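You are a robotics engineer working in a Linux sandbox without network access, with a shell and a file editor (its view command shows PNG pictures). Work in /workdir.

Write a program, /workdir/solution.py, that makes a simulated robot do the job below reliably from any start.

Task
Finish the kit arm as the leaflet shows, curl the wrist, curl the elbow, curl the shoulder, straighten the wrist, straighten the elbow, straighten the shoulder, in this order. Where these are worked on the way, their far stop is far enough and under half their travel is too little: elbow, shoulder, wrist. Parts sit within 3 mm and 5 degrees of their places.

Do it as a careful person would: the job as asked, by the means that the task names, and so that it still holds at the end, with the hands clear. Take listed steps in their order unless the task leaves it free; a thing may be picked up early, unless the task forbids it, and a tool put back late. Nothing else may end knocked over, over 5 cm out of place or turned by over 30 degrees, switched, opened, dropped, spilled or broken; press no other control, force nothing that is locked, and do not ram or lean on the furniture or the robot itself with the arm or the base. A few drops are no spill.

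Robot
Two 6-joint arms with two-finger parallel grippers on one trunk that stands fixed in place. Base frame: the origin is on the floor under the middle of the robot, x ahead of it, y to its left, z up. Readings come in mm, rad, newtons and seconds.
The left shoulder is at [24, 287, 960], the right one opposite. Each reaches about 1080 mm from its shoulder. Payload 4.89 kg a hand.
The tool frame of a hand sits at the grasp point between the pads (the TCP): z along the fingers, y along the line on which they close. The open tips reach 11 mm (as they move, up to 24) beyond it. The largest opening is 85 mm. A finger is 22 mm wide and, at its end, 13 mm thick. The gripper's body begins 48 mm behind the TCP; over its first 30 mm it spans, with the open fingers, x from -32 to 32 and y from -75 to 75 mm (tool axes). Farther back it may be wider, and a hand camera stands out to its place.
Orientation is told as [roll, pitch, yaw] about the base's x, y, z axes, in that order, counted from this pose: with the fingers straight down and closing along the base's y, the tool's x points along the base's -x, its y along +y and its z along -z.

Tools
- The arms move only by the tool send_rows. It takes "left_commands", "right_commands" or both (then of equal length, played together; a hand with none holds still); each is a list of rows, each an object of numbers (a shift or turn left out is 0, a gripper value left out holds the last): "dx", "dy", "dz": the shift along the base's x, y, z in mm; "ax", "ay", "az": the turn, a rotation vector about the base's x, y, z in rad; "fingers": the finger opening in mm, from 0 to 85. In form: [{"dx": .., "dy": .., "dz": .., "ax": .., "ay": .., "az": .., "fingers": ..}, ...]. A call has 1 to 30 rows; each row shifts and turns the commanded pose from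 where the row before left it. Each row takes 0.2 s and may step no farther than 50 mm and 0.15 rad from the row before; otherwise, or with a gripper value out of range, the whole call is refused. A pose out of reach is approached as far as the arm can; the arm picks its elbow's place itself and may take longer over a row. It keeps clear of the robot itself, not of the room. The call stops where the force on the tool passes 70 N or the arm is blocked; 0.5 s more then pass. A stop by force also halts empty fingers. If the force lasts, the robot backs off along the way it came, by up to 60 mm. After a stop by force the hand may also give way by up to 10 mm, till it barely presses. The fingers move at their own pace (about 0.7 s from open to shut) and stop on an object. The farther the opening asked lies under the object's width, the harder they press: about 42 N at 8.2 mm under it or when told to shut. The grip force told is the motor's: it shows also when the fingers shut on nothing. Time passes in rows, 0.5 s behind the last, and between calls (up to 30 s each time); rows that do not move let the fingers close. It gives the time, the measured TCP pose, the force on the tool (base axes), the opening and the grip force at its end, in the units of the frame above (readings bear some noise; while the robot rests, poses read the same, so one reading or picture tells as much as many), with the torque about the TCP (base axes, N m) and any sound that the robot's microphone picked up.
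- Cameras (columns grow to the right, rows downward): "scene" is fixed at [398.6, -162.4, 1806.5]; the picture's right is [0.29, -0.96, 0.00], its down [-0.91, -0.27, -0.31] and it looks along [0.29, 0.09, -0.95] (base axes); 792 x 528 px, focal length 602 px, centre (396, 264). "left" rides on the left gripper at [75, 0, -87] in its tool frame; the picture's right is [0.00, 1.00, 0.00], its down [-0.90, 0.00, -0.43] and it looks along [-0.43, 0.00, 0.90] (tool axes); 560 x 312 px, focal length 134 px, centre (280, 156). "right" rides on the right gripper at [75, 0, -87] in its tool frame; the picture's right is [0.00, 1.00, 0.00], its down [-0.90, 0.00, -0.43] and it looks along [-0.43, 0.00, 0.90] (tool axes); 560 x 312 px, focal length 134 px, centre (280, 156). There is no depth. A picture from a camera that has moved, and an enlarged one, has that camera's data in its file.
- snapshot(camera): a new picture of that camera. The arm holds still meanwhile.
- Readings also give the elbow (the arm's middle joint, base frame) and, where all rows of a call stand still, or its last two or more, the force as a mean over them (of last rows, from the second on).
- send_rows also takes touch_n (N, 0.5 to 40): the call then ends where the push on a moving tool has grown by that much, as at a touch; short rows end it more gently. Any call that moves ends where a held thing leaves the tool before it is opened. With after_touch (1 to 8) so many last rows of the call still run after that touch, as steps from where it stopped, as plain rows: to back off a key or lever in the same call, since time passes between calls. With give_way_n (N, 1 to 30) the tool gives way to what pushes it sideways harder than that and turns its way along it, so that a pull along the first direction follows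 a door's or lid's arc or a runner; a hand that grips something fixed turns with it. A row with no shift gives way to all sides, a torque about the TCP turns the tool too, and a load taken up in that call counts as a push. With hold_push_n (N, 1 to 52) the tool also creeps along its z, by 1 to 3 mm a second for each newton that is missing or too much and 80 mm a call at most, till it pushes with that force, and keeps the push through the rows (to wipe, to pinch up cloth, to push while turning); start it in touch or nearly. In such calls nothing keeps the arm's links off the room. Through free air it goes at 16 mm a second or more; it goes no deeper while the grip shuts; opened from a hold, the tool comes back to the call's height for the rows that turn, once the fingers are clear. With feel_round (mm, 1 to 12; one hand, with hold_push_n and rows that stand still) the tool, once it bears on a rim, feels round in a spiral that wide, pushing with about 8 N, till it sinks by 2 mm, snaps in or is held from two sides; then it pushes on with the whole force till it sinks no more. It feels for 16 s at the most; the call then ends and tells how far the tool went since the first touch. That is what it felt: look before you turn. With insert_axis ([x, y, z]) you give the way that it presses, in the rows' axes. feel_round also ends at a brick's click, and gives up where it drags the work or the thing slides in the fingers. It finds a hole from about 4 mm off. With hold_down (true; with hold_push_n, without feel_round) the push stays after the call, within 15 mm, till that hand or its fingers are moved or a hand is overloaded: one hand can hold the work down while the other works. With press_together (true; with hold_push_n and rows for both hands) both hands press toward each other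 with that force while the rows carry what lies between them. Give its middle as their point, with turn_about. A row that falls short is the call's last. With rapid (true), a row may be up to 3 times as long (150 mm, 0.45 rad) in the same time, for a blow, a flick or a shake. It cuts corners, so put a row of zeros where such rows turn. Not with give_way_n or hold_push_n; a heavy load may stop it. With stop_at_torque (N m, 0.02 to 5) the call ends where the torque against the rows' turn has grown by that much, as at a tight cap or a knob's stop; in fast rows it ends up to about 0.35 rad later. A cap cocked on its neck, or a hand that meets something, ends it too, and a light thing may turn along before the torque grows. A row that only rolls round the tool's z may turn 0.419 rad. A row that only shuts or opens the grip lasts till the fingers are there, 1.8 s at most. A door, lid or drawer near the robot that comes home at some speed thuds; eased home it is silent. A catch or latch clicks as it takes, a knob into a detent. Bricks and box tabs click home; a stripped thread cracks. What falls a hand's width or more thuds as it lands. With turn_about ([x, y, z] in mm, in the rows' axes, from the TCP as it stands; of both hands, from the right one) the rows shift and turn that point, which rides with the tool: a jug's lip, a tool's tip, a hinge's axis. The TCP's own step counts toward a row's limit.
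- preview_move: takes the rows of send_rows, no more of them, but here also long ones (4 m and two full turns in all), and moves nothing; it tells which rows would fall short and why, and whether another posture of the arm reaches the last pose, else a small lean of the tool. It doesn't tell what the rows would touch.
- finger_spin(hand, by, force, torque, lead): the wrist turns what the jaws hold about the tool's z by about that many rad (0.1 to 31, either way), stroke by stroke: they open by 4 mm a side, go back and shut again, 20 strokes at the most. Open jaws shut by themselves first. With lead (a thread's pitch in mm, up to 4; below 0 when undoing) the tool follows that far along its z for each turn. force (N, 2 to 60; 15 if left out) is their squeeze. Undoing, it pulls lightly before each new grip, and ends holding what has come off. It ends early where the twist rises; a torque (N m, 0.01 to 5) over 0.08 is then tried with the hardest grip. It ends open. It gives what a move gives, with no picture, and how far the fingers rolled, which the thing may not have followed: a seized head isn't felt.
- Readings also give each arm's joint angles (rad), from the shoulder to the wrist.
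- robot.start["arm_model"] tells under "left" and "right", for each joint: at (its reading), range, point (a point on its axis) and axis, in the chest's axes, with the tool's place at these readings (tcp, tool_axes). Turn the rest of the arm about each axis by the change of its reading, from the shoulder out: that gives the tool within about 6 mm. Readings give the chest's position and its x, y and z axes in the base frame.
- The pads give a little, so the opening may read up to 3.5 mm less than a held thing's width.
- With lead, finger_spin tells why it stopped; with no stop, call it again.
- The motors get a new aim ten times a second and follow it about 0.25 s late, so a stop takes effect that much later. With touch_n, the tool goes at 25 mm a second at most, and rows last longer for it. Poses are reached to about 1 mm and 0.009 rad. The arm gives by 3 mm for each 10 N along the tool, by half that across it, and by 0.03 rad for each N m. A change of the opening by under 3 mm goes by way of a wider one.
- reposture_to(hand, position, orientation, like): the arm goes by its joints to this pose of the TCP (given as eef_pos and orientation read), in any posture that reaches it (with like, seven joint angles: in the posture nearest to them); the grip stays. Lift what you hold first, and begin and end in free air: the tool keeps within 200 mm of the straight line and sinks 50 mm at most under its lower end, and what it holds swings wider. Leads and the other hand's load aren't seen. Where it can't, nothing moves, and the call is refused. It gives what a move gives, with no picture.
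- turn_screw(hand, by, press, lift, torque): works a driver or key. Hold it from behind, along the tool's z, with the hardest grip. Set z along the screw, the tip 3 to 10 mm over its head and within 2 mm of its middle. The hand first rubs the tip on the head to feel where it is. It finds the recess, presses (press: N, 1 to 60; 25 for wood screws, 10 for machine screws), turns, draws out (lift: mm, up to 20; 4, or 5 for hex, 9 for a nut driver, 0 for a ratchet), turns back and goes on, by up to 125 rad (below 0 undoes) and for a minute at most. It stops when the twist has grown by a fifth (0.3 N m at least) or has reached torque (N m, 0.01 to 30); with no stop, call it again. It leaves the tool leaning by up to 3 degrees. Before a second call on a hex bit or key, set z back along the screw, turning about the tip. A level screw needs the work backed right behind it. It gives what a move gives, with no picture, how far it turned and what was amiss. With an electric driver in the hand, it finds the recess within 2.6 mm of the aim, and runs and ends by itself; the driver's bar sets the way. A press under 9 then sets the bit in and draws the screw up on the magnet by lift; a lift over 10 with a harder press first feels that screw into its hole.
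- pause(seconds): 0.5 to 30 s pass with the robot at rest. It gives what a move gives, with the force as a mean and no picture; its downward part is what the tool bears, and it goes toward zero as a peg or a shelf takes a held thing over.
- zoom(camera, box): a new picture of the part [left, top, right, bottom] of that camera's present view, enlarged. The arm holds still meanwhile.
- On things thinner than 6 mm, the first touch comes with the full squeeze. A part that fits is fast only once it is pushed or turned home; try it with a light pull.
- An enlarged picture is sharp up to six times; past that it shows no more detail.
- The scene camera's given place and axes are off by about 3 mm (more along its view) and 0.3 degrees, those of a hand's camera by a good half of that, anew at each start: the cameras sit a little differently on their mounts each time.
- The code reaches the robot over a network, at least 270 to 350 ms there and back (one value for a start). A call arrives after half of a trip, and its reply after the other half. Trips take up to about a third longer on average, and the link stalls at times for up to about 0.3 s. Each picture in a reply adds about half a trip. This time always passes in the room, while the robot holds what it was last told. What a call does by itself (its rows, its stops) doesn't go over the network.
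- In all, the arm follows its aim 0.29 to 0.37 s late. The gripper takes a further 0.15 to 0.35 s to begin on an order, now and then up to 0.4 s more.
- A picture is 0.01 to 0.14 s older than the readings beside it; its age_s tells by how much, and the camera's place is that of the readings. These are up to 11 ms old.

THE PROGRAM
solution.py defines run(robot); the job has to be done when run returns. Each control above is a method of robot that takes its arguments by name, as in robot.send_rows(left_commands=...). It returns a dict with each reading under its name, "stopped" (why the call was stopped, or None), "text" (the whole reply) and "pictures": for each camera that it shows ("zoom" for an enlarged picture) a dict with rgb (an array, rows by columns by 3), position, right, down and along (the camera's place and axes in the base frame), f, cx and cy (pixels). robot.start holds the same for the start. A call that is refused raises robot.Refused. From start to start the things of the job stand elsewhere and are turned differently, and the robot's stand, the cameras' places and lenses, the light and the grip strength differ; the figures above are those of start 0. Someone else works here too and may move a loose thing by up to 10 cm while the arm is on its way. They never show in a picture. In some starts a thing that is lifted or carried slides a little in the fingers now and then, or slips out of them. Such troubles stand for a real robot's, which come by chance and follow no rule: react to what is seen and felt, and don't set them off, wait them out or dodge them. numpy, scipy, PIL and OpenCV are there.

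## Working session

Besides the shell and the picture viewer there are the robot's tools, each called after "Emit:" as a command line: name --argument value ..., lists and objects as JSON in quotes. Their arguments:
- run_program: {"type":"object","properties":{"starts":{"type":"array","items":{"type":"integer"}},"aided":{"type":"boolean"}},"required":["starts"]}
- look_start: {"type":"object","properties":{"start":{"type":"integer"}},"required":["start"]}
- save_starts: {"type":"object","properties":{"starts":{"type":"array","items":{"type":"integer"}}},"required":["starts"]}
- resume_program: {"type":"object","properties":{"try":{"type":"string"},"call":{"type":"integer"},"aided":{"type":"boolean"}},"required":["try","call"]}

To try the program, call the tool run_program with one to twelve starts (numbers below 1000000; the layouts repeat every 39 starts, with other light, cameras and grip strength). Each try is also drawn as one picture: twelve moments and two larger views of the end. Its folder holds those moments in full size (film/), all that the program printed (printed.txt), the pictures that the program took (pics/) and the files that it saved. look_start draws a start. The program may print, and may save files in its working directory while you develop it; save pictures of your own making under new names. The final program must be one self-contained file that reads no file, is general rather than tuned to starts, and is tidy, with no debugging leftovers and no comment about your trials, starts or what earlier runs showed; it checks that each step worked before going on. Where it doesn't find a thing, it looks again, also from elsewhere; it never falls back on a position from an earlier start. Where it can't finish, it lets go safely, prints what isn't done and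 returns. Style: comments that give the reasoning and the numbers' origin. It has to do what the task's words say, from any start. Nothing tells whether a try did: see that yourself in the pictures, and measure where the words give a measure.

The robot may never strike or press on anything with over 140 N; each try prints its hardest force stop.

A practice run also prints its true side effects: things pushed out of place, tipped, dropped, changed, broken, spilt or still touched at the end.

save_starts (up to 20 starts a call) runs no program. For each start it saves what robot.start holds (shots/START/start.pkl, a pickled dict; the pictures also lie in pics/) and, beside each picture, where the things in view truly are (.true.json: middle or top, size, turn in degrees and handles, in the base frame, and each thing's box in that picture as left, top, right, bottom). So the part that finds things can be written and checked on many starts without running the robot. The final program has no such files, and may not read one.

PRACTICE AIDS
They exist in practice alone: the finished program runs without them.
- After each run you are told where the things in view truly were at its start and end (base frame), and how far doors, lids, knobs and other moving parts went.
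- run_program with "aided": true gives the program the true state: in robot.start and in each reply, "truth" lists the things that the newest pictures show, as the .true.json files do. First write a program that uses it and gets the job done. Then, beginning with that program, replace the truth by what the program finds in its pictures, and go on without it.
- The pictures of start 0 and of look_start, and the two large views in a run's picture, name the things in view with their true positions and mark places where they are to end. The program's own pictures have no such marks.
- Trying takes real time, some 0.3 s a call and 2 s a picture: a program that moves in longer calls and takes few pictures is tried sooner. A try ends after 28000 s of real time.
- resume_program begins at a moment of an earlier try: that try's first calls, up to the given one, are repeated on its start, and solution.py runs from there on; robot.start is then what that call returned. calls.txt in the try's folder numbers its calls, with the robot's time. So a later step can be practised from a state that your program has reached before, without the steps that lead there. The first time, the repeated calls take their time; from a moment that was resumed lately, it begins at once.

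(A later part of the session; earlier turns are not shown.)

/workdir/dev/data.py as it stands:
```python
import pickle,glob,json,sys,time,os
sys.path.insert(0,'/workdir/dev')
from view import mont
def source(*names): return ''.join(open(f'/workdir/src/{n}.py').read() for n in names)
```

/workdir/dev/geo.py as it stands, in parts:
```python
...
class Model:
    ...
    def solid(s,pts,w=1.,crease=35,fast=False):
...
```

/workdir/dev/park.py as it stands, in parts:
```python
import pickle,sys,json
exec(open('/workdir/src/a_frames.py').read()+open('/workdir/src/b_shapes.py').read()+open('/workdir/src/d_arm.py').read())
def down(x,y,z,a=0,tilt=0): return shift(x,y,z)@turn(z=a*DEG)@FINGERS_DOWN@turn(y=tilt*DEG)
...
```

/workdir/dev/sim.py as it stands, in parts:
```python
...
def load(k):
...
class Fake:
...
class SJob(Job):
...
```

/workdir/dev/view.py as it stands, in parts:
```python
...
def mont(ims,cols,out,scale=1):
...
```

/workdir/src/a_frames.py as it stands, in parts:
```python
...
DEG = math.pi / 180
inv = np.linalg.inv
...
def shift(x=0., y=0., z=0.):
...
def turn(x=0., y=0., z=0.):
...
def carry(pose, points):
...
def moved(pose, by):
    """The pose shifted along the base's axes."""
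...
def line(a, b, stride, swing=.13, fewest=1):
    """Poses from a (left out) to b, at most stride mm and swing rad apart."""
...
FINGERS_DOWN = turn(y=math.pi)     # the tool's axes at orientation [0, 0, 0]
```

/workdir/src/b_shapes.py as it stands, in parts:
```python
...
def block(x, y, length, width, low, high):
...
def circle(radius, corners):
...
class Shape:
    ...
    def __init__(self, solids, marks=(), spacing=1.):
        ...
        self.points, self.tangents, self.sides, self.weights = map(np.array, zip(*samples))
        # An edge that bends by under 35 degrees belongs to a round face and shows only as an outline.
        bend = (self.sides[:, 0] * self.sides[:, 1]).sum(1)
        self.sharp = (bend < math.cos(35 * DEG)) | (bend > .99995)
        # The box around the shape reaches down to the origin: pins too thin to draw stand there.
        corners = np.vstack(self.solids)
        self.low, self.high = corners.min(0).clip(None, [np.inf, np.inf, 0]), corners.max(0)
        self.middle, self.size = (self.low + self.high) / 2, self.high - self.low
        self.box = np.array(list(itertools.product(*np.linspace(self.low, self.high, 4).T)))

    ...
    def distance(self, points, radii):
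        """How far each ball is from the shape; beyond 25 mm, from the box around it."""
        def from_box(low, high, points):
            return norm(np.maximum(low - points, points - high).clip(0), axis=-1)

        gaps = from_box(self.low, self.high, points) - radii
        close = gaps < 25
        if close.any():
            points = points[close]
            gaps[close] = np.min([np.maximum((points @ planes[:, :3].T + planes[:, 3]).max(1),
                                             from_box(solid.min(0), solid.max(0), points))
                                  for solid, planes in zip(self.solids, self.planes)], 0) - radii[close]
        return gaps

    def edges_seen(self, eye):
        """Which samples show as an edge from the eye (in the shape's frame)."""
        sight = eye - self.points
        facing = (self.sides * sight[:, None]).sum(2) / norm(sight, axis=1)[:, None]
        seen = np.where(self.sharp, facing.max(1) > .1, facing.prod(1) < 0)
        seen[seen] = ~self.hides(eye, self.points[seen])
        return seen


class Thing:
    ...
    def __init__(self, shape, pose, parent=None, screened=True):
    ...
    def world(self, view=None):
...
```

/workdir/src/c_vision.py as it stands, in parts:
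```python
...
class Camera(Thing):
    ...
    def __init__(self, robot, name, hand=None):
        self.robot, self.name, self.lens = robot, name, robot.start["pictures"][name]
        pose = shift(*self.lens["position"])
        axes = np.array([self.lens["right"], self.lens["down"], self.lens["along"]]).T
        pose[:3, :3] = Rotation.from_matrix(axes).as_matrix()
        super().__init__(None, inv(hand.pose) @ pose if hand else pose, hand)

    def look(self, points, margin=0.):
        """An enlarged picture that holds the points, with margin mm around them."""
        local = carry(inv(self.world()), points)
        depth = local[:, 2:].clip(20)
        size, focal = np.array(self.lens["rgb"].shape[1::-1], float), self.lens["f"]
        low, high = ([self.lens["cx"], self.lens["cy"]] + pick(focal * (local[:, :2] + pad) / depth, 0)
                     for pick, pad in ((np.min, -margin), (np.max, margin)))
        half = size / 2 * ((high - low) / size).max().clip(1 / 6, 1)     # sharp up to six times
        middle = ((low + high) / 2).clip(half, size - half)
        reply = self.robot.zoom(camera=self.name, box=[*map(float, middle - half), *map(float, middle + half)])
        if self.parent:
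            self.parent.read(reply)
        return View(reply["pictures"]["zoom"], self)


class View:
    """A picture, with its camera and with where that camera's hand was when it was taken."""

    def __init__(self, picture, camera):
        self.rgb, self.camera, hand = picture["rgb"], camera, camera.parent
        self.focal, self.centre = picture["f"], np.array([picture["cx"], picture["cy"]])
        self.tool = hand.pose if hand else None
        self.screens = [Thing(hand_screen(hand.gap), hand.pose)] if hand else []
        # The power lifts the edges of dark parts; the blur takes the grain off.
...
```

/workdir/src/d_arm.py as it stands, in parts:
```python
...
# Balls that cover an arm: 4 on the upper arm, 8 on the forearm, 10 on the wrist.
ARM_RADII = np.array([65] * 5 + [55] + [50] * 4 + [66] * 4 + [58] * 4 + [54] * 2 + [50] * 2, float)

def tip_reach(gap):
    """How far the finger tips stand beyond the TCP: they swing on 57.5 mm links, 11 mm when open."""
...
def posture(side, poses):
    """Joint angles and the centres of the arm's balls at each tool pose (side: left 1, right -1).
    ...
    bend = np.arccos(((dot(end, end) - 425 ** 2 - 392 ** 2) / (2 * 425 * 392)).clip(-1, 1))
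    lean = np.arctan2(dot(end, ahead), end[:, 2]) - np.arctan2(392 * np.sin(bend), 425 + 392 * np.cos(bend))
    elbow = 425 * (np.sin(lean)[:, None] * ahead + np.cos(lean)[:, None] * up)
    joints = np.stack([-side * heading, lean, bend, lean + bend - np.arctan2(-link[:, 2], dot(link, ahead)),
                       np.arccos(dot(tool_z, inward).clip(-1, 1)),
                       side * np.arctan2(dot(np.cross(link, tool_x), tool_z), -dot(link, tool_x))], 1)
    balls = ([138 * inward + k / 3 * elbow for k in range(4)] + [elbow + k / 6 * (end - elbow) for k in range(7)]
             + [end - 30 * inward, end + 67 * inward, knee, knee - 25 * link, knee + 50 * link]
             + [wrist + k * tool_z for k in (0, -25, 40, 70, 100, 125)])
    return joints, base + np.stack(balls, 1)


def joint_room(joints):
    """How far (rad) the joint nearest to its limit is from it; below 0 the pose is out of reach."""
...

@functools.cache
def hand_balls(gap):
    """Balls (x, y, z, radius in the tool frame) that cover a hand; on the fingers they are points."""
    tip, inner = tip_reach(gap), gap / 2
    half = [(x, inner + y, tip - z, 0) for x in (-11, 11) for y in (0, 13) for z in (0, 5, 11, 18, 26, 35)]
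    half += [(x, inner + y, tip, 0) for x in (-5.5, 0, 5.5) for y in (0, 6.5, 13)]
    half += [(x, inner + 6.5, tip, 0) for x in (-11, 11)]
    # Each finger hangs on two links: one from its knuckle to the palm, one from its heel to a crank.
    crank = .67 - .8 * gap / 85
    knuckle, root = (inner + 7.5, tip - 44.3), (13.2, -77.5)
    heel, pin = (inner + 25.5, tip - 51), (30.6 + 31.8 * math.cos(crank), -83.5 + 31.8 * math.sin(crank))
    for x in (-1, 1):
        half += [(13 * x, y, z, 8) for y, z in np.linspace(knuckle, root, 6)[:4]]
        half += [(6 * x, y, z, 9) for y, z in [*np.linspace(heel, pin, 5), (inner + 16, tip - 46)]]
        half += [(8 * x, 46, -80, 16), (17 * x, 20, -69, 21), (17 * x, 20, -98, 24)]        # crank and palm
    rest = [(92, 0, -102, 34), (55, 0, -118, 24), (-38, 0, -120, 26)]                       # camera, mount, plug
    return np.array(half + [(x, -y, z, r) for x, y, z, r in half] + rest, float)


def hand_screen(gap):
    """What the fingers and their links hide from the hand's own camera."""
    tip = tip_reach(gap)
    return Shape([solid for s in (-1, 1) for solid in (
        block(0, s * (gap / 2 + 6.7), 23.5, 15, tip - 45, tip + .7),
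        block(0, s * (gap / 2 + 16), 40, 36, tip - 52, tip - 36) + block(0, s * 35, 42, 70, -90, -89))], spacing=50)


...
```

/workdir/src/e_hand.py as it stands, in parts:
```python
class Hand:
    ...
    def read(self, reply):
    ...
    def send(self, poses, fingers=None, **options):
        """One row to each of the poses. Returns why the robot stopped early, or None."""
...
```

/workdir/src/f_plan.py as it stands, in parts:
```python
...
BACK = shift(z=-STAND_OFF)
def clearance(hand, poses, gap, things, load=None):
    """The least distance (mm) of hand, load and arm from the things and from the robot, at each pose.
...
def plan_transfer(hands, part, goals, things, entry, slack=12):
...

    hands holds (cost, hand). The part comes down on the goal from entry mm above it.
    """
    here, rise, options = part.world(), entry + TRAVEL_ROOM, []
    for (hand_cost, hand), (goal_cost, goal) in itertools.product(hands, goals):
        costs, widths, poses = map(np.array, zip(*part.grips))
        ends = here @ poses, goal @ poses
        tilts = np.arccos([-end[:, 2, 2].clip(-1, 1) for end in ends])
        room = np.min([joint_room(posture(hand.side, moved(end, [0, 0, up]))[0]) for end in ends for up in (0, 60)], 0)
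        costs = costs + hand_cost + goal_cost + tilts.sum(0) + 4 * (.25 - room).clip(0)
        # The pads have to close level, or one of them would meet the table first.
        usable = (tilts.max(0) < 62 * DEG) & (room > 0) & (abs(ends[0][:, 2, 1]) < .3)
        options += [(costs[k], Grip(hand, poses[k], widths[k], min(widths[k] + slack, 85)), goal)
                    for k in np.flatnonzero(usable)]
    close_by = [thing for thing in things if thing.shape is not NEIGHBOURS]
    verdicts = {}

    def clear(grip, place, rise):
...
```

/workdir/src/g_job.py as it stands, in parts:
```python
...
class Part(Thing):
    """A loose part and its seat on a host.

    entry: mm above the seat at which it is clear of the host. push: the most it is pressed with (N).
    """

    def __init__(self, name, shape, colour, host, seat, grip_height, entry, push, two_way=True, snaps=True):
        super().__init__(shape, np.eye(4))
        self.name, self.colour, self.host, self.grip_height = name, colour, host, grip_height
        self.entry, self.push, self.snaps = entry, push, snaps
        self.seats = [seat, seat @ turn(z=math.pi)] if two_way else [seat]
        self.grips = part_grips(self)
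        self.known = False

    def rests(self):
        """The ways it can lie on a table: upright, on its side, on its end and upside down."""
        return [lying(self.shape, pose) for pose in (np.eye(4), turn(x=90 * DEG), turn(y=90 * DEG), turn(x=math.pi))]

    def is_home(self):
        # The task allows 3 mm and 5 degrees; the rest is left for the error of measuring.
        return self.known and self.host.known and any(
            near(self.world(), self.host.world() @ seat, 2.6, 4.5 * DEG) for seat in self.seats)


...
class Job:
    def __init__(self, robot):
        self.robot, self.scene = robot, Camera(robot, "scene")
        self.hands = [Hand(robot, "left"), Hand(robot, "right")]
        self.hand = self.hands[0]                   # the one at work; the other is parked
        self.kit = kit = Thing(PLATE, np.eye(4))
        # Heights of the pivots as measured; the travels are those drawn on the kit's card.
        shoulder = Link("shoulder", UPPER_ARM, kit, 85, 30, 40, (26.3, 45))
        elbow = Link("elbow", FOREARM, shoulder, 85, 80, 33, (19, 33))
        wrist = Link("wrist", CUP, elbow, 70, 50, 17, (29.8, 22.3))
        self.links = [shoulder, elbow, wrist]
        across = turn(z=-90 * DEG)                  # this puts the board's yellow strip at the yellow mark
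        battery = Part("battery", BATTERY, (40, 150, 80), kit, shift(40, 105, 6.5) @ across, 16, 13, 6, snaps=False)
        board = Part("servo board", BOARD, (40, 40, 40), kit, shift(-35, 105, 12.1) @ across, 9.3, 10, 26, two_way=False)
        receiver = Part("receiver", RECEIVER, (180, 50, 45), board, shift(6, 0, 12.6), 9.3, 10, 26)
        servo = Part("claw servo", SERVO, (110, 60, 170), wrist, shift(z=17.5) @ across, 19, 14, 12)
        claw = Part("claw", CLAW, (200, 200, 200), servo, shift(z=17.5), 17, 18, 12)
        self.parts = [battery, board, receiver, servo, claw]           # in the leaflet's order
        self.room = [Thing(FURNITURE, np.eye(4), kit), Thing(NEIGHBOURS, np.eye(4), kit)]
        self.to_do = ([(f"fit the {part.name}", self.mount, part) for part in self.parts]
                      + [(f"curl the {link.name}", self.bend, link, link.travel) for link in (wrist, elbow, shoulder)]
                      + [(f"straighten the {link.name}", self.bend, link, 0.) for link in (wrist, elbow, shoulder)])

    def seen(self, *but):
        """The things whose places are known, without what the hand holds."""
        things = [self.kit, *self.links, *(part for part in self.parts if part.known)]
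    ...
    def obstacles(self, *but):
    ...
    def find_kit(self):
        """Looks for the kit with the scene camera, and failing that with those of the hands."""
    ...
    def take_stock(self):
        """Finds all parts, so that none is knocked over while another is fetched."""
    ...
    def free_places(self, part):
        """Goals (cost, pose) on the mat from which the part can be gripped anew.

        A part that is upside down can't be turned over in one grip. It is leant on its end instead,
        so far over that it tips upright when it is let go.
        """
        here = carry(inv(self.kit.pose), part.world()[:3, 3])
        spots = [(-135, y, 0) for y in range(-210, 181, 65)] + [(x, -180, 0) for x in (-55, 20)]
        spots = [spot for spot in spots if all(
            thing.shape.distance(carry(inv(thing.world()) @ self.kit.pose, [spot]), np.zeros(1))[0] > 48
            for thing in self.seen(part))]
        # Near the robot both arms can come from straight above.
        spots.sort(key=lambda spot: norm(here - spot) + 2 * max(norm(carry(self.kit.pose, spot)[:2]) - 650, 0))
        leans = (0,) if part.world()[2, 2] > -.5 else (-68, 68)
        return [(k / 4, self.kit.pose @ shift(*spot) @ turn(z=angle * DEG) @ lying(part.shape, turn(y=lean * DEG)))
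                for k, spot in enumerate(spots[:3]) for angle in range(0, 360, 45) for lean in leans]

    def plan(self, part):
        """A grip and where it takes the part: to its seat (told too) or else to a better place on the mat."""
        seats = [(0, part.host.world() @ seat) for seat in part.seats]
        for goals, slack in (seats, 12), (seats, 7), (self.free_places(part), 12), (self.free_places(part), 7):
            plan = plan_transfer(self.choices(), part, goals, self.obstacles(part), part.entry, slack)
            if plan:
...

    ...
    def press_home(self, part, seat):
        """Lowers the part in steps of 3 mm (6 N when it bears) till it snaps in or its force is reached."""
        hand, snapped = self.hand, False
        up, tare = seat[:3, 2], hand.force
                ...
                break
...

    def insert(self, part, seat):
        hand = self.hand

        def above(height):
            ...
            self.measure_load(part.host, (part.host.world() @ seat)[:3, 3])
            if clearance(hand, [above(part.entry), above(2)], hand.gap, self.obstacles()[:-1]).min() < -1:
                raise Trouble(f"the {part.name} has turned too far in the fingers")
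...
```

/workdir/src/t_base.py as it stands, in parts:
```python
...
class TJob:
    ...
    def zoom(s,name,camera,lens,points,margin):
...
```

View /tmp/v.png

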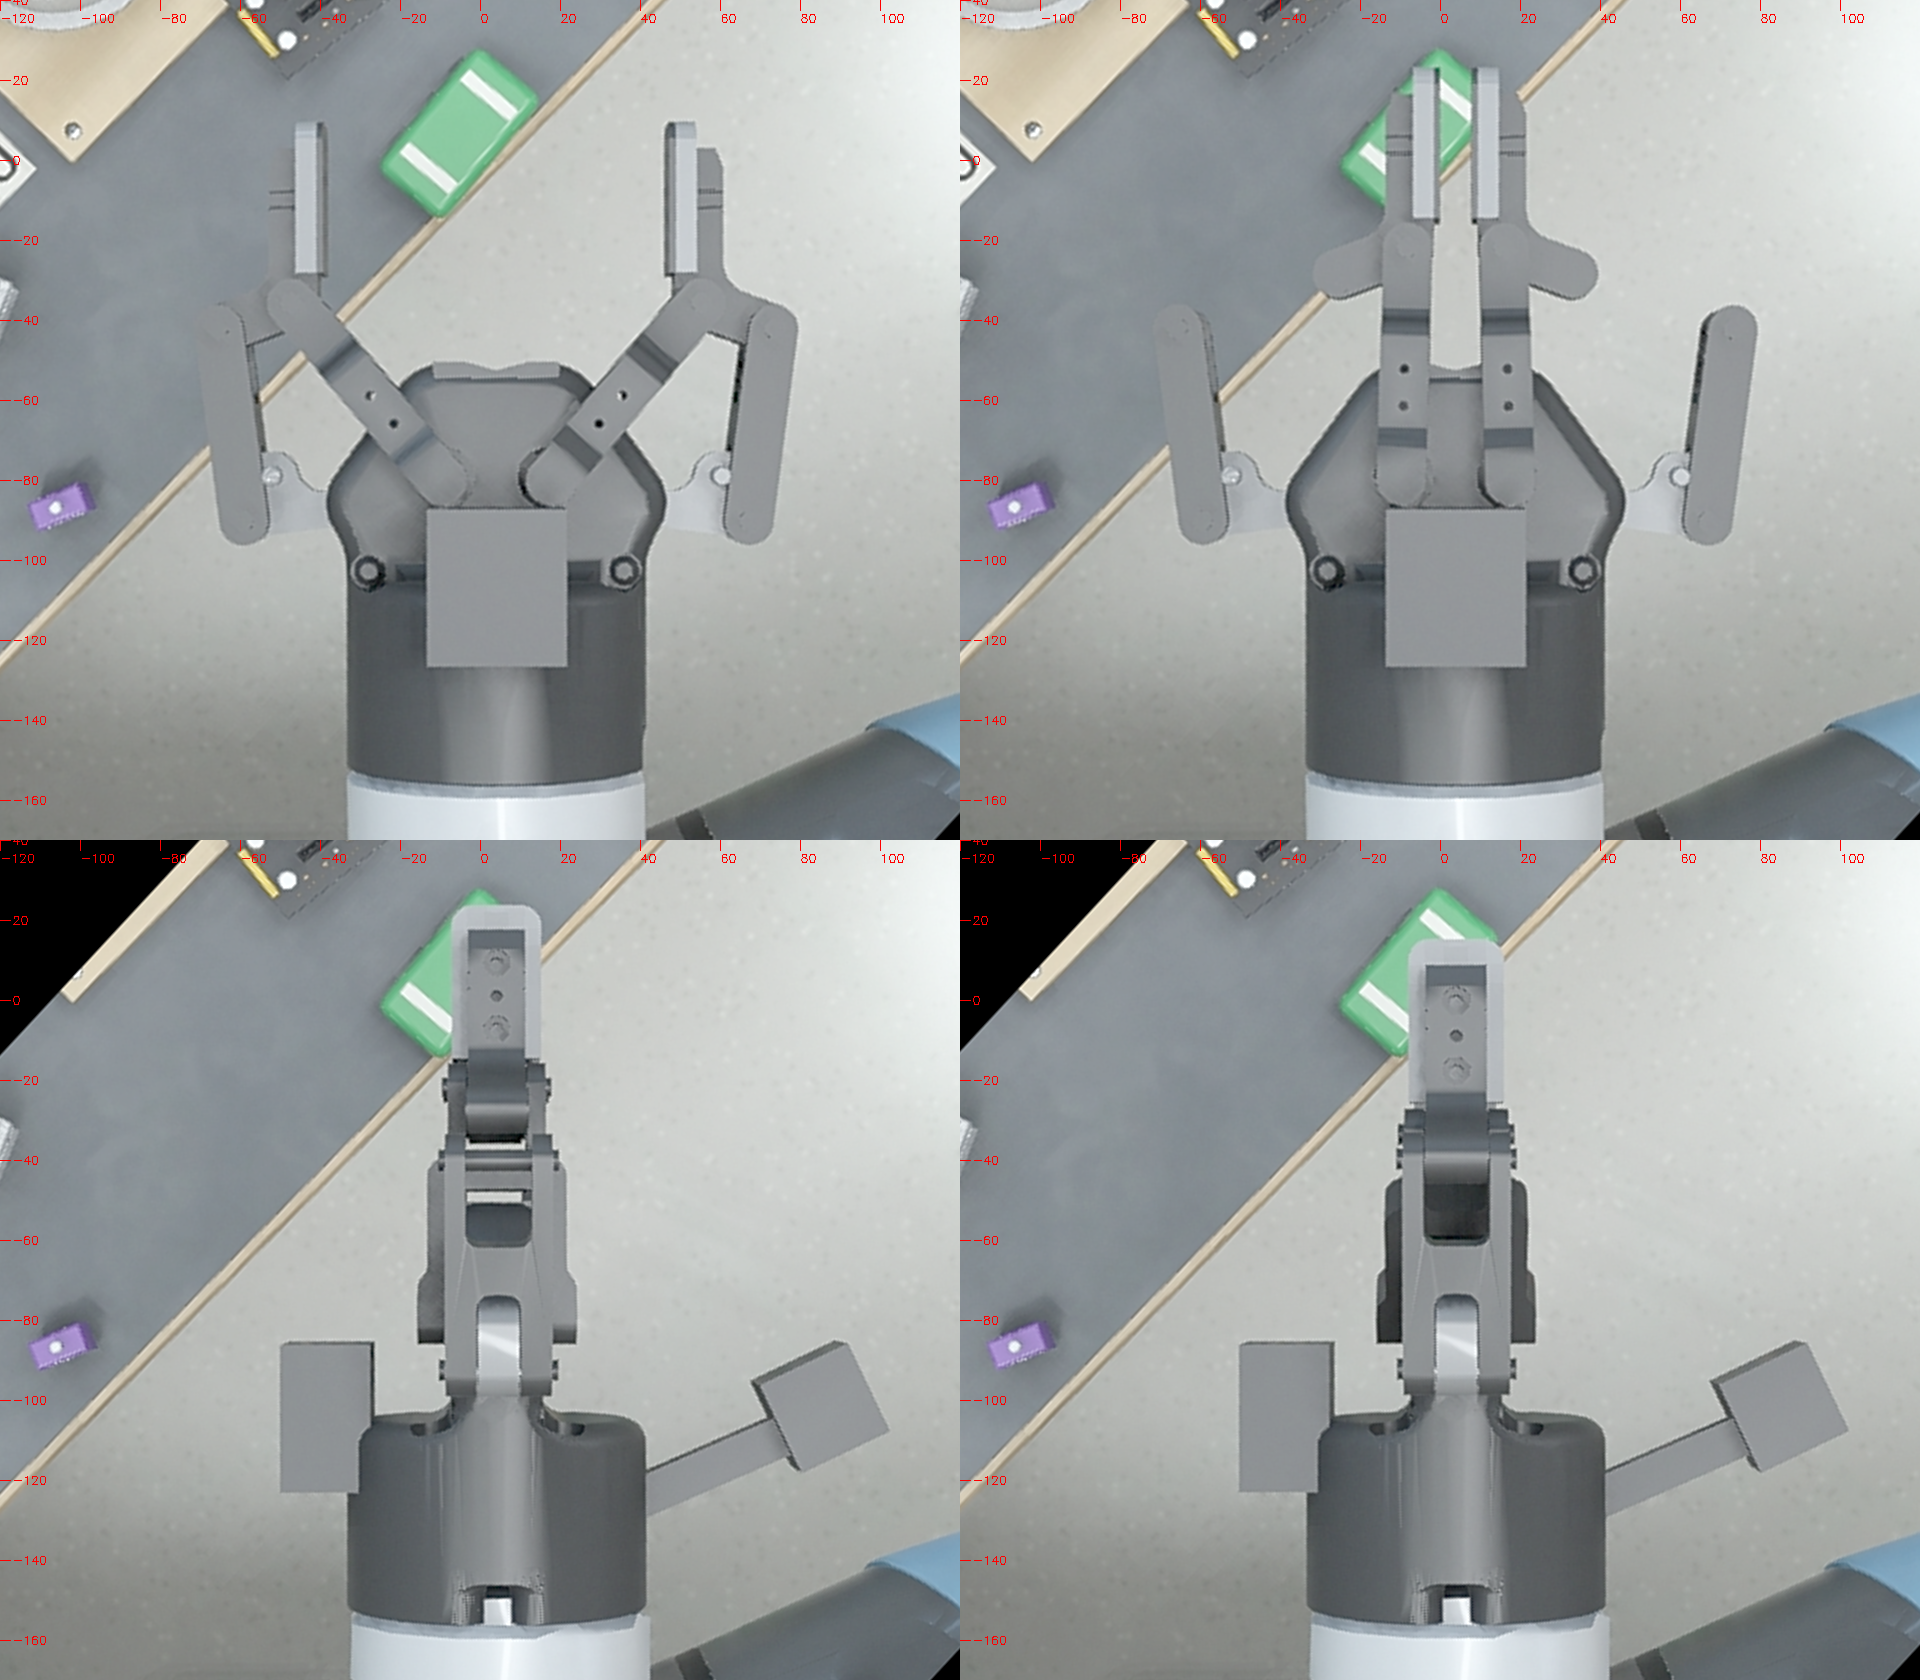

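```bash
cd /workdir; python - <<'E'
s=open('src/d_arm.py').read()
a=s.index("    # Each finger hangs on two links"); b=s.index("    return np.array(half + [(x, -y")
s=s[:a]+'''    # The inner link swings with the finger; the outer one stays spread even when the hand is shut.
    inner_link = np.linspace((7, inner + 7.5, tip - 44.3, 8), (12, 13.2, -77.5, 10), 6)
    outer_link = np.linspace((6, 68.5, -41, 9), (6, 62.5, -88, 9), 5)
    half += [(s * x, y, z, r) for x, y, z, r in (*inner_link, *outer_link) for s in (-1, 1)]
    half += [(0, inner + 16, tip - 47, 10), (0, inner + 25.5, tip - 51, 10)]                 # the finger's heel
    half += [(0, 10, -68, 23), (0, 22, -87, 25), (0, 48, -83, 13)]                          # palm
    rest = [(82, 0, -100, 26), (55, 0, -115, 18), (-41, 0, -95, 23), (-41, 0, -112, 23)]    # camera, mount, plug
'''+s[b:]
s=s.replace("+ [54] * 2 + [50] * 2, float)","+ [54] * 2 + [44] * 2, float)").replace("(0, -25, 40, 70, 100, 125)","(0, -25, 40, 70, 100, 120)")
s=s.replace("@functools.cache\ndef hand_balls","def hand_balls")
open('src/d_arm.py','w').write(s)
E
cat > dev/d4.py <<'E'
exec(open('/workdir/dev/sim.py').read().split("if __name__")[0])
from view import mont
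ims=[]
D=pickle.load(open('/workdir/runs/014_start7/hand.pkl','rb'))
for d in D[2],D[4]:
    im=np.ascontiguousarray((255*(d['rgb']/255)**.5).astype(np.uint8)); im=cv2.resize(im,None,fx=1.25,fy=1.25)
    b=hand_balls(d['gap']); P=d['pose']@(shift(0,3.8,-1) if d is D[2] else shift(4,0,-1))
    pts=np.vstack([carry(P,b[:,:3]),posture(1,P)[1][0]]); R=np.r_[b[:,3],ARM_RADII]
    l=carry(inv(d['eye']),pts); q=(d['c']+d['f']*l[:,:2]/l[:,2:])*1.25
    for p,r,z in zip(q,R,l[:,2]): cv2.circle(im,tuple(p.astype(int)),max(1,int(1.25*r*d['f']/z)),(255,255,0) if r else (255,0,0),1)
    ims.append(im)
for k,c in (15,'scene'),(0,'scene'):
    st,t=load(k); p=st['pictures'][c]; im=cv2.resize(p['rgb'],None,fx=1.25,fy=1.25); Rm=np.array([p['right'],p['down'],p['along']])
    for n,side in ('left',1),('right',-1):
        l=(posture(side,moved(FINGERS_DOWN,st[n+'_eef_pos']))[1][0]-p['position'])@Rm.T
        for a,r in zip(l,ARM_RADII):
            if a[2]>60: cv2.circle(im,(int(1.25*(p['cx']+p['f']*a[0]/a[2])),int(1.25*(p['cy']+p['f']*a[1]/a[2]))),int(1.25*r*p['f']/a[2]),(255,255,0),1)
    ims.append(im)
mont(ims,2,'/tmp/v.png')
E
python dev/d4.py
```

```text
(no output)
```

View /tmp/v.png

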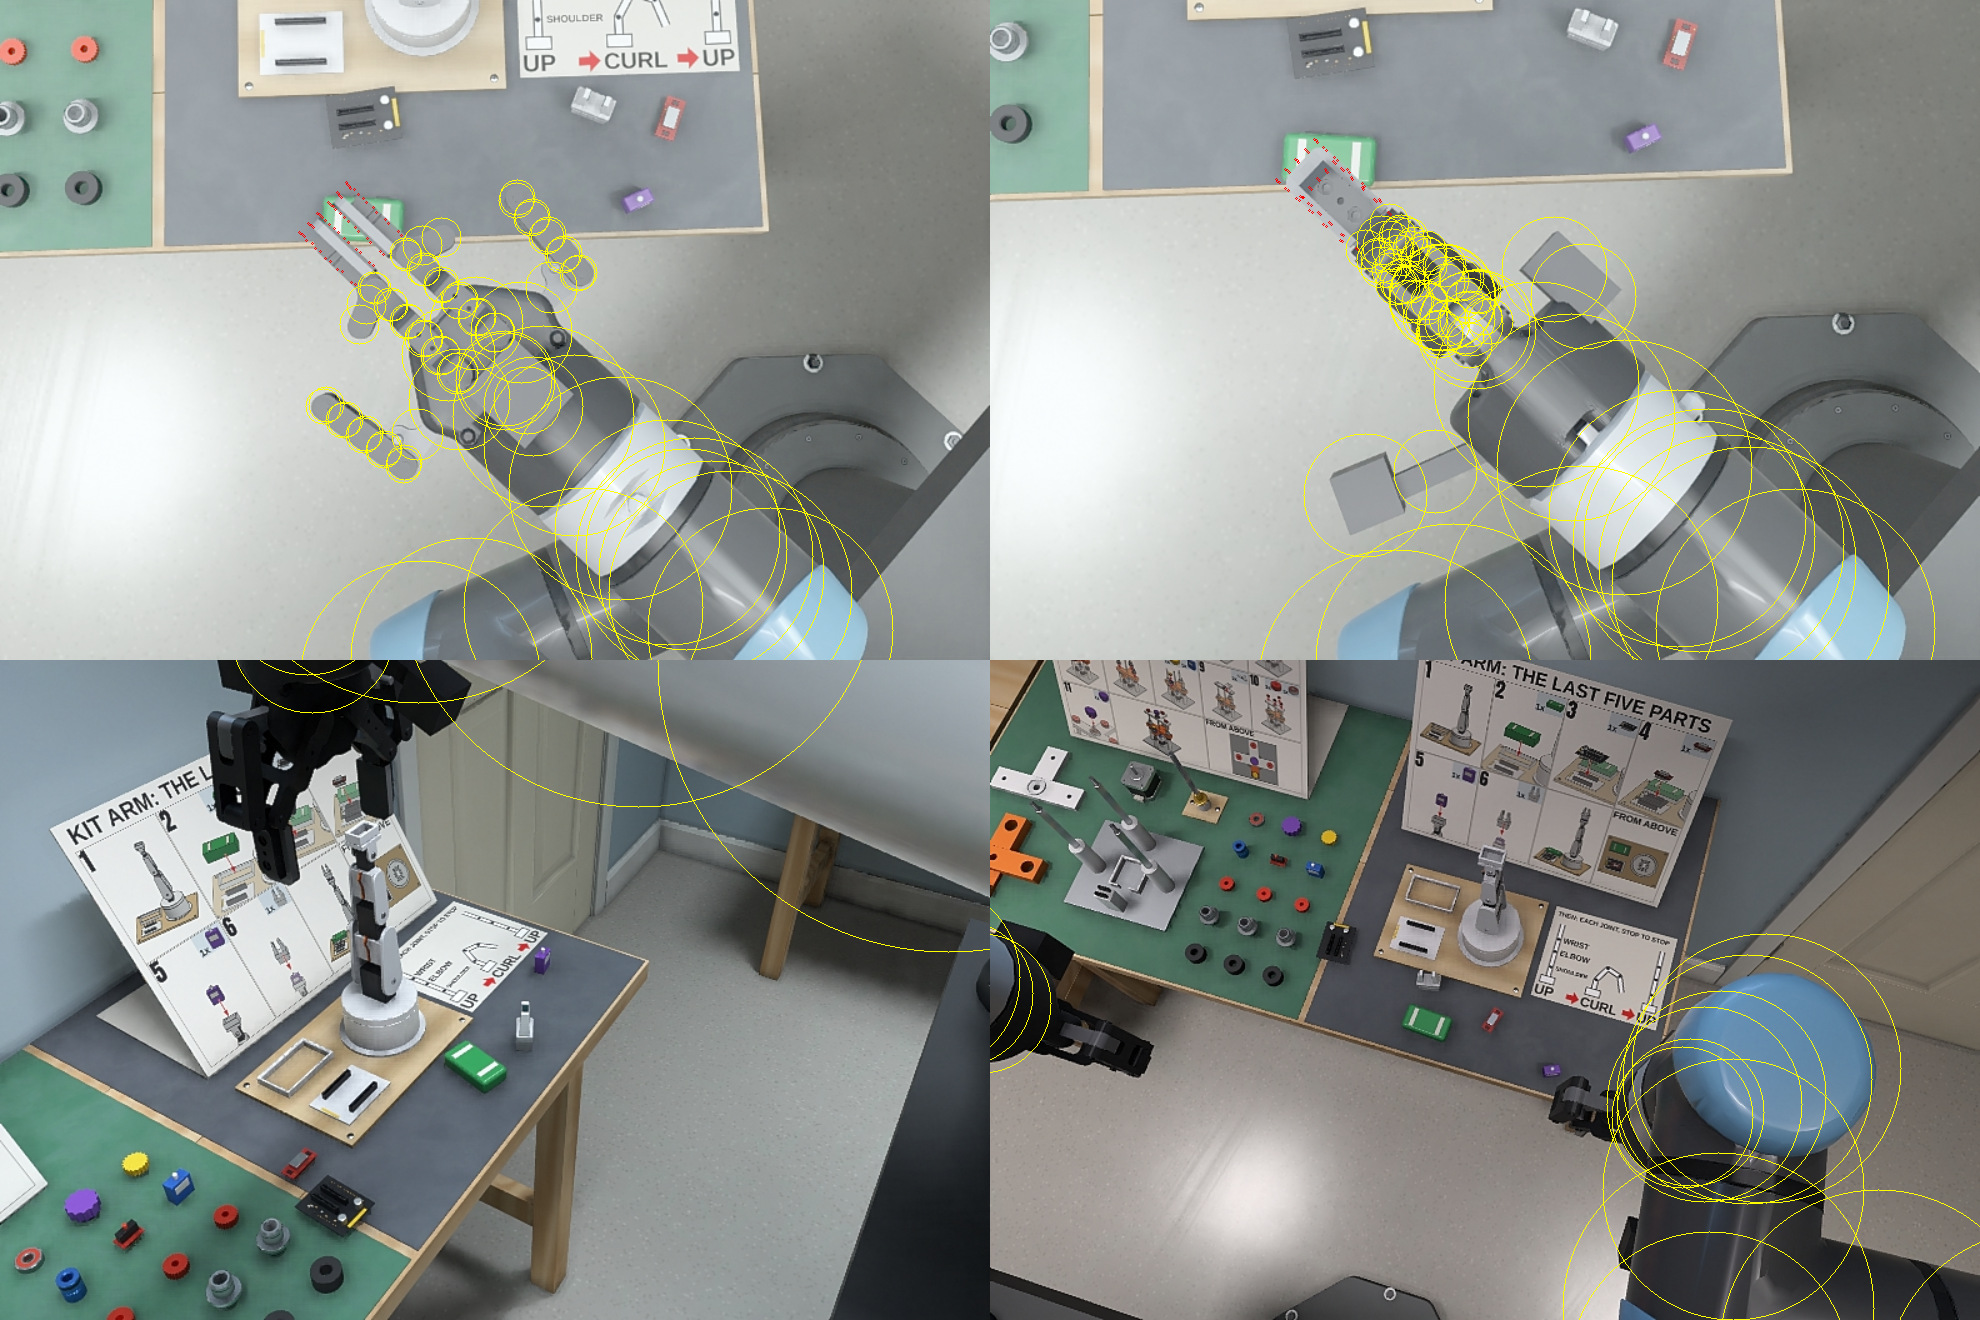

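```bash
cd /workdir; python - <<'E'
s=open('src/d_arm.py').read()
s=s.replace("[65] * 5 + [55] + [50] * 4 + [66] * 4 + [58] * 4 + [54] * 2 + [44] * 2","[65] * 5 + [55] + [50] * 4 + [62] * 4 + [54] * 4 + [50] * 2 + [44] * 2")
s=s.replace('''+ block(0, s * 35, 42, 70, -90, -89))], spacing=50)''','''+ block(0, s * 35, 42, 70, -90, -89),
        block(0, s * 66, 28, 22, -97, -34))], spacing=50)''')
open('src/d_arm.py','w').write(s)

s=open('src/b_shapes.py').read()
s=s.replace('''        self.box = np.array(list(''','''        self.bounds = np.array([(solid.min(0), solid.max(0)) for solid in self.solids])
        self.box = np.array(list(''')
a=s.index("        def from_box(low, high, points):"); b=s.index("    def edges_seen")
s=s[:a]+'''        def from_box(low, high, points):
            out = np.maximum(np.maximum(low - points, points - high), 0)
            return np.sqrt(np.einsum("...i,...i", out, out))

        gaps = from_box(self.low, self.high, points) - radii
        close = gaps < 25
        if close.any():
            points, radii = points[close], radii[close]
            each = from_box(self.bounds[:, None, 0], self.bounds[:, None, 1], points) - radii
            for k in np.flatnonzero(each.min(1) < 25):
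                beyond = (self.planes[k][:, :3] @ points.T + self.planes[k][:, 3:]).max(0)
                each[k] = np.where(beyond < 0, beyond - radii, np.maximum(each[k], beyond - radii))
            gaps[close] = each.min(0)
        return gaps

'''+s[b:]
s=s.replace("How far each ball is from the shape; beyond 25 mm, from the box around it.","How far each ball is from the shape (below 0: in it); beyond 25 mm, from the box around it.")
open('src/b_shapes.py','w').write(s)

s=open('src/f_plan.py').read()
s=s.replace("for end in ends for up in (0, 60)], 0)","for end in ends for up in (0, rise)], 0)")
s=s.replace("4 * (.25 - room).clip(0)","5 * (.3 - room).clip(0)")
open('src/f_plan.py','w').write(s)
s=open('src/c_vision.py').read()
old=s[s.index("        pose = shift(*self.lens"):s.index("    def look(")]
s=s.replace(old,'''        self.told = inv(hand.pose) @ self.told_place(self.lens) if hand else self.told_place(self.lens)
        super().__init__(None, self.told, hand)

    @staticmethod
    def told_place(picture):
        pose = shift(*picture["position"])
        pose[:3, :3] = Rotation.from_matrix(np.array([picture[axis] for axis in ("right", "down", "along")]).T).as_matrix()
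        return pose

''')
old=s[s.index("        reply = self.robot.zoom"):s.index("class View")]
s=s.replace(old,'''        box = [*map(float, middle - half), *map(float, middle + half)]
        picture = self.robot.zoom(camera=self.name, box=box)["pictures"]["zoom"]
        if self.parent:                              # the hand may have crept since its last reading
            self.parent.pose = self.told_place(picture) @ inv(self.told)
        return View(picture, self)


''')
open('src/c_vision.py','w').write(s)
E
cat > dev/d2.py <<'E'
exec(open('/workdir/dev/d1.py').read().split("if __name__=='__main__':\n  for k,angles")[0])
for k in 4,11,0:
    st,t=load(k); rb=Fake(st); JOB=j=SJob(rb); rb.job=j; j.truth=t; j.log=[]; j.width=0; j.find_kit(); j.take_stock()
    p=j.parts[0]; print('==',k); things=j.obstacles(p)[:-1]
    for lift in 0,3:
      goal=j.kit.pose@p.seats[0]@shift(z=lift)
      for hand in j.hands:
        for axis in 0,1:
          for tilt in range(-40,41,5):
            w=p.shape.size[1-axis]; best=None
            for hold in 12,9,7,5,3.5,2.5:
              for aside in {0, max(11 - hold, 0), -max(11 - hold, 0)}:
                for flip in 0,1:
                  T=goal@shift(z=16)@turn(z=axis*math.pi/2)@turn(y=tilt*DEG)@FINGERS_DOWN@shift(aside,0,hold-tip_reach(w))@turn(z=flip*math.pi)
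                  c=min(clearance(hand,[T,T@shift(z=-20),T@BACK],w+7,things).min(),clearance(hand,[T,moved(T,[0,0,25-lift])],w,things).min())
                  if c>.6 and not best: best=(hold,aside,flip,round(joint_room(posture(hand.side,moved(T,[0,0,25]))[0])[0],2))
            if best: print(lift,hand.name,w,tilt,best)
E
time python dev/d2.py
```

```text
== 4
0 left 68.0 -30 (2.5, -8.5, 0, np.float64(0.4))
0 left 68.0 -25 (2.5, -8.5, 0, np.float64(0.26))
0 left 68.0 -20 (3.5, -7.5, 0, np.float64(0.04))
3 left 68.0 -35 (2.5, -8.5, 0, np.float64(0.51))
3 left 68.0 -30 (3.5, -7.5, 0, np.float64(0.4))
3 left 68.0 -25 (5, -6, 0, np.float64(0.27))
3 left 68.0 -20 (5, -6, 0, np.float64(0.06))
== 11
0 left 68.0 -30 (2.5, -8.5, 0, np.float64(0.61))
0 left 68.0 -25 (2.5, -8.5, 0, np.float64(0.51))
0 left 68.0 -20 (3.5, -7.5, 0, np.float64(0.38))
0 left 68.0 -15 (5, -6, 0, np.float64(0.22))
0 left 68.0 -10 (3.5, 0, 0, np.float64(0.04))
3 left 68.0 -35 (2.5, -8.5, 0, np.float64(0.67))
3 left 68.0 -30 (3.5, -7.5, 0, np.float64(0.61))
3 left 68.0 -25 (5, -6, 0, np.float64(0.52))
3 left 68.0 -20 (5, -6, 0, np.float64(0.39))
3 left 68.0 -15 (7, -4, 0, np.float64(0.24))
3 left 68.0 -10 (7, 0, 0, np.float64(0.03))
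== 0
0 left 37.0 -10 (5, 0, 0, np.float64(0.6))
0 left 37.0 -5 (5, 0, 0, np.float64(0.54))
0 left 37.0 0 (7, 0, 0, np.float64(0.48))
0 left 37.0 5 (5, 0, 0, np.float64(0.41))
0 left 37.0 10 (2.5, 8.5, 0, np.float64(0.35))
0 left 68.0 -30 (2.5, -8.5, 0, np.float64(0.84))
0 left 68.0 -25 (2.5, -8.5, 0, np.float64(0.84))
0 left 68.0 -20 (3.5, -7.5, 0, np.float64(0.82))
0 left 68.0 -15 (5, -6, 0, np.float64(0.79))
0 left 68.0 -10 (5, -6, 0, np.float64(0.7))
0 left 68.0 -5 (5, 0, 0, np.float64(0.62))
0 left 68.0 0 (7, 0, 0, np.float64(0.49))
0 left 68.0 5 (5, 0, 0, np.float64(0.32))
0 right 68.0 -30 (2.5, -8.5, 0, np.float64(0.72))
0 right 68.0 -25 (2.5, -8.5, 0, np.float64(0.67))
0 right 68.0 -20 (3.5, -7.5, 0, np.float64(0.58))
3 left 37.0 -10 (7, 0, 0, np.float64(0.6))
3 left 37.0 -5 (9, 0, 0, np.float64(0.54))
3 left 37.0 0 (9, 0, 0, np.float64(0.48))
3 left 37.0 5 (9, 0, 0, np.float64(0.41))
3 left 37.0 10 (3.5, 7.5, 0, np.float64(0.35))
3 left 68.0 -35 (2.5, -8.5, 0, np.float64(0.84))
3 left 68.0 -30 (3.5, -7.5, 0, np.float64(0.84))
3 left 68.0 -25 (5, -6, 0, np.float64(0.84))
3 left 68.0 -20 (5, -6, 0, np.float64(0.83))
3 left 68.0 -15 (7, -4, 0, np.float64(0.8))
3 left 68.0 -10 (7, 0, 0, np.float64(0.72))
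3 left 68.0 -5 (9, 0, 0, np.float64(0.61))
3 left 68.0 0 (9, 0, 0, np.float64(0.49))
3 left 68.0 5 (9, 0, 0, np.float64(0.32))
3 right 68.0 -35 (2.5, -8.5, 0, np.float64(0.72))
3 right 68.0 -30 (3.5, -7.5, 0, np.float64(0.72))
3 right 68.0 -25 (5, -6, 0, np.float64(0.67))
3 right 68.0 -20 (5, -6, 0, np.float64(0.58))
real	0m48.691s
user	0m48.807s
sys	0m0.069s
```

```bash
cd /workdir; python - <<'E'
s=open('src/g_job.py').read()
s=s.replace('''    entry: mm above the seat at which it is clear of the host. push: the most it is pressed with (N).
''','''    entry: mm above the seat at which it is clear of the host. push: the most it is pressed with (N).
    sink: the last mm that a part without a catch goes by itself, so that the fingers may reach lower on it.
''')
s=s.replace("two_way=True, snaps=True):","two_way=True, sink=0.):").replace("self.entry, self.push, self.snaps = entry, push, snaps","self.entry, self.push, self.sink = entry, push, sink")
s=s.replace("16, 13, 6, snaps=False)","16, 13, 4, sink=3)")
s=s.replace("seats = [(0, part.host.world() @ seat) for seat in part.seats]","seats = [(0, part.host.world() @ seat @ shift(z=part.sink)) for seat in part.seats]")
s=s.replace("self.obstacles(part), part.entry, slack)","self.obstacles(part), part.entry - part.sink, slack)")
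a=s.index("        hand, snapped = self.hand, False"); b=s.index("    def insert(")
s=s[:a]+'''        hand = self.hand
        up, tare = seat[:3, 2], hand.force
        lowest, height = part.sink or -8, part.entry
        for _ in range(14):
            hand.send(line(hand.aim, moved(hand.aim, -min(3, height - lowest) * up), 1.5))
            push, height = (hand.force - tare) @ up, (inv(seat) @ part.world())[2, 3]
            snapped = "snap" in hand.text
            if snapped or push > part.push or height < lowest + .5:
                break
        hand.send([moved(hand.aim, max(push - 2, 0) / 2 * up)])       # the arm gives 1 mm for 2 N
        if part.sink:
            return height < part.sink + 2.5
        if snapped or height > part.entry / 4:
            return snapped
        # Nothing was heard, though it is deep enough: a light pull tells whether it is fast.
        hand.send(line(hand.aim, moved(hand.aim, 4 * up), 1.5))
        fast = (hand.force - tare) @ up < -3
        hand.send([moved(hand.aim, -3 * up)])
        return fast

'''+s[b:]
s=s.replace("[above(part.entry), above(2)]","[above(part.entry), above(part.sink + 2)]")
s=s.replace('''        return [(k / 4, self.kit.pose @''','''        # Lying as it will sit, it can be gripped as its seat asks.
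        return [(k / 4 + abs(angle + 90) / 90, self.kit.pose @''').replace("for angle in range(0, 360, 45) for lean","for angle in range(-270, 90, 45) for lean")
open('src/g_job.py','w').write(s)
E
export OMP_NUM_THREADS=1 OPENBLAS_NUM_THREADS=1; (timeout 500 python dev/sim.py "[4,10,0]" > /tmp/a.txt 2>&1 &  timeout 500 python dev/sim.py "[11,16,7]" > /tmp/b.txt 2>&1; wait); cat /tmp/a.txt /tmp/b.txt
```

```text
== 4 [819.0, -112.0, 827.0] [0.71, -0.71, 0.0]
there is no way to grip the wrist
there is no way to grip the wrist
there is no way to grip the wrist
there is no way to grip the wrist
there is no way to grip the wrist
  FAILED Trouble('the wrist stands at 47 degrees')
   battery:l w37 t[10, 10] h12/0 REGRIP; battery:l w68 t[30, 30] h4/7; servo board:l w60 t[10, 10] h5/0; receiver:l w36 t[10, 10] h5/6; claw servo:r w12 t[0, 0] h9/0; claw:r w19 t[0, 0] h12/0; wr:l w30 47
   robot 247s calls 93 cpu 67
== 10 [508.0, 50.0, 827.0] [1.0, 0.0, 0.0]
   battery:l w37 t[0, 0] h9/0; servo board:l w46 t[0, 0] h7/0; receiver:l w16 t[0, 0] h2/0; claw servo:r w12 t[0, 0] h9/0; claw:r w19 t[0, 0] h12/0; wr:r w30 40; wr:r w22 54; el:r w33 84; sh:r w45 33; wr:r w22 -4; el:r w33 -4; sh:l w26 3; sh:r w45 -4
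   robot 333s calls 119 cpu 38
== 0 [808.0, -50.0, 827.0] [1.0, 0.0, 0.0]
   battery:l w37 t[10, 10] h7/0; servo board:l w60 t[20, 20] h4/-7; receiver:l w16 t[0, 0] h2/-0; claw servo:r w12 t[10, 10] h7/0; claw:r w19 t[10, 10] h7/-0; wr:r w30 47; wr:l w22 54; el:r w19 84; sh:r w26 33; wr:r w22 -4; el:r w33 -4; sh:r w26 -4
   robot 319s calls 118 cpu 53
== 11 [819.0, -41.0, 827.0] [0.71, -0.71, 0.0]
there is no way to grip the wrist
there is no way to grip the wrist
there is no way to grip the wrist
there is no way to grip the wrist
there is no way to grip the wrist
  FAILED Trouble('the wrist stands at 47 degrees')
   battery:l w68 t[20, 20] h5/6; servo board:l w46 t[10, 10] h4/-8; receiver:l w36 t[10, 10] h5/6; claw servo:r w12 t[10, 10] h7/0; claw:r w19 t[10, 10] h12/0; wr:l w30 47
   robot 235s calls 87 cpu 74
== 16 [819.0, -41.0, 827.0] [0.71, -0.71, 0.0]
there is no way to grip the wrist
there is no way to grip the wrist
there is no way to grip the wrist
there is no way to grip the wrist
there is no way to grip the wrist
  FAILED Trouble('the wrist stands at 47 degrees')
   battery:l w68 t[20, 20] h4/-0; servo board:l w46 t[0, 0] h7/0; receiver:l w16 t[0, 0] h2/-0; claw servo:l w23 t[20, 20] h5/-0; claw:l w34 t[20, 20] h12/0; wr:l w30 47
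   robot 193s calls 78 cpu 75
== 7 [748.0, -41.0, 827.0] [0.71, -0.71, 0.0]
there is no clear way for the left hand
there is no clear way for the left hand
  !! joint limit -0.1179276875036622 [ 0.34  1.19  0.13  1.17  1.65 -0.44]
there is no way to grip the wrist
there is no way to grip the wrist
there is no way to grip the wrist
there is no way to grip the wrist
there is no way to grip the wrist
  FAILED Trouble('the wrist stands at 47 degrees')
   battery:l w68 t[10, 10] h7/0; servo board:l w60 t[0, 0] h5/0; receiver:l w36 t[10, 10] h5/-6; claw servo:l w12 t[0, 0] h9/0; claw:l w19 t[10, 10] h12/-0; wr:l w30 47
   robot 211s calls 81 cpu 52
```

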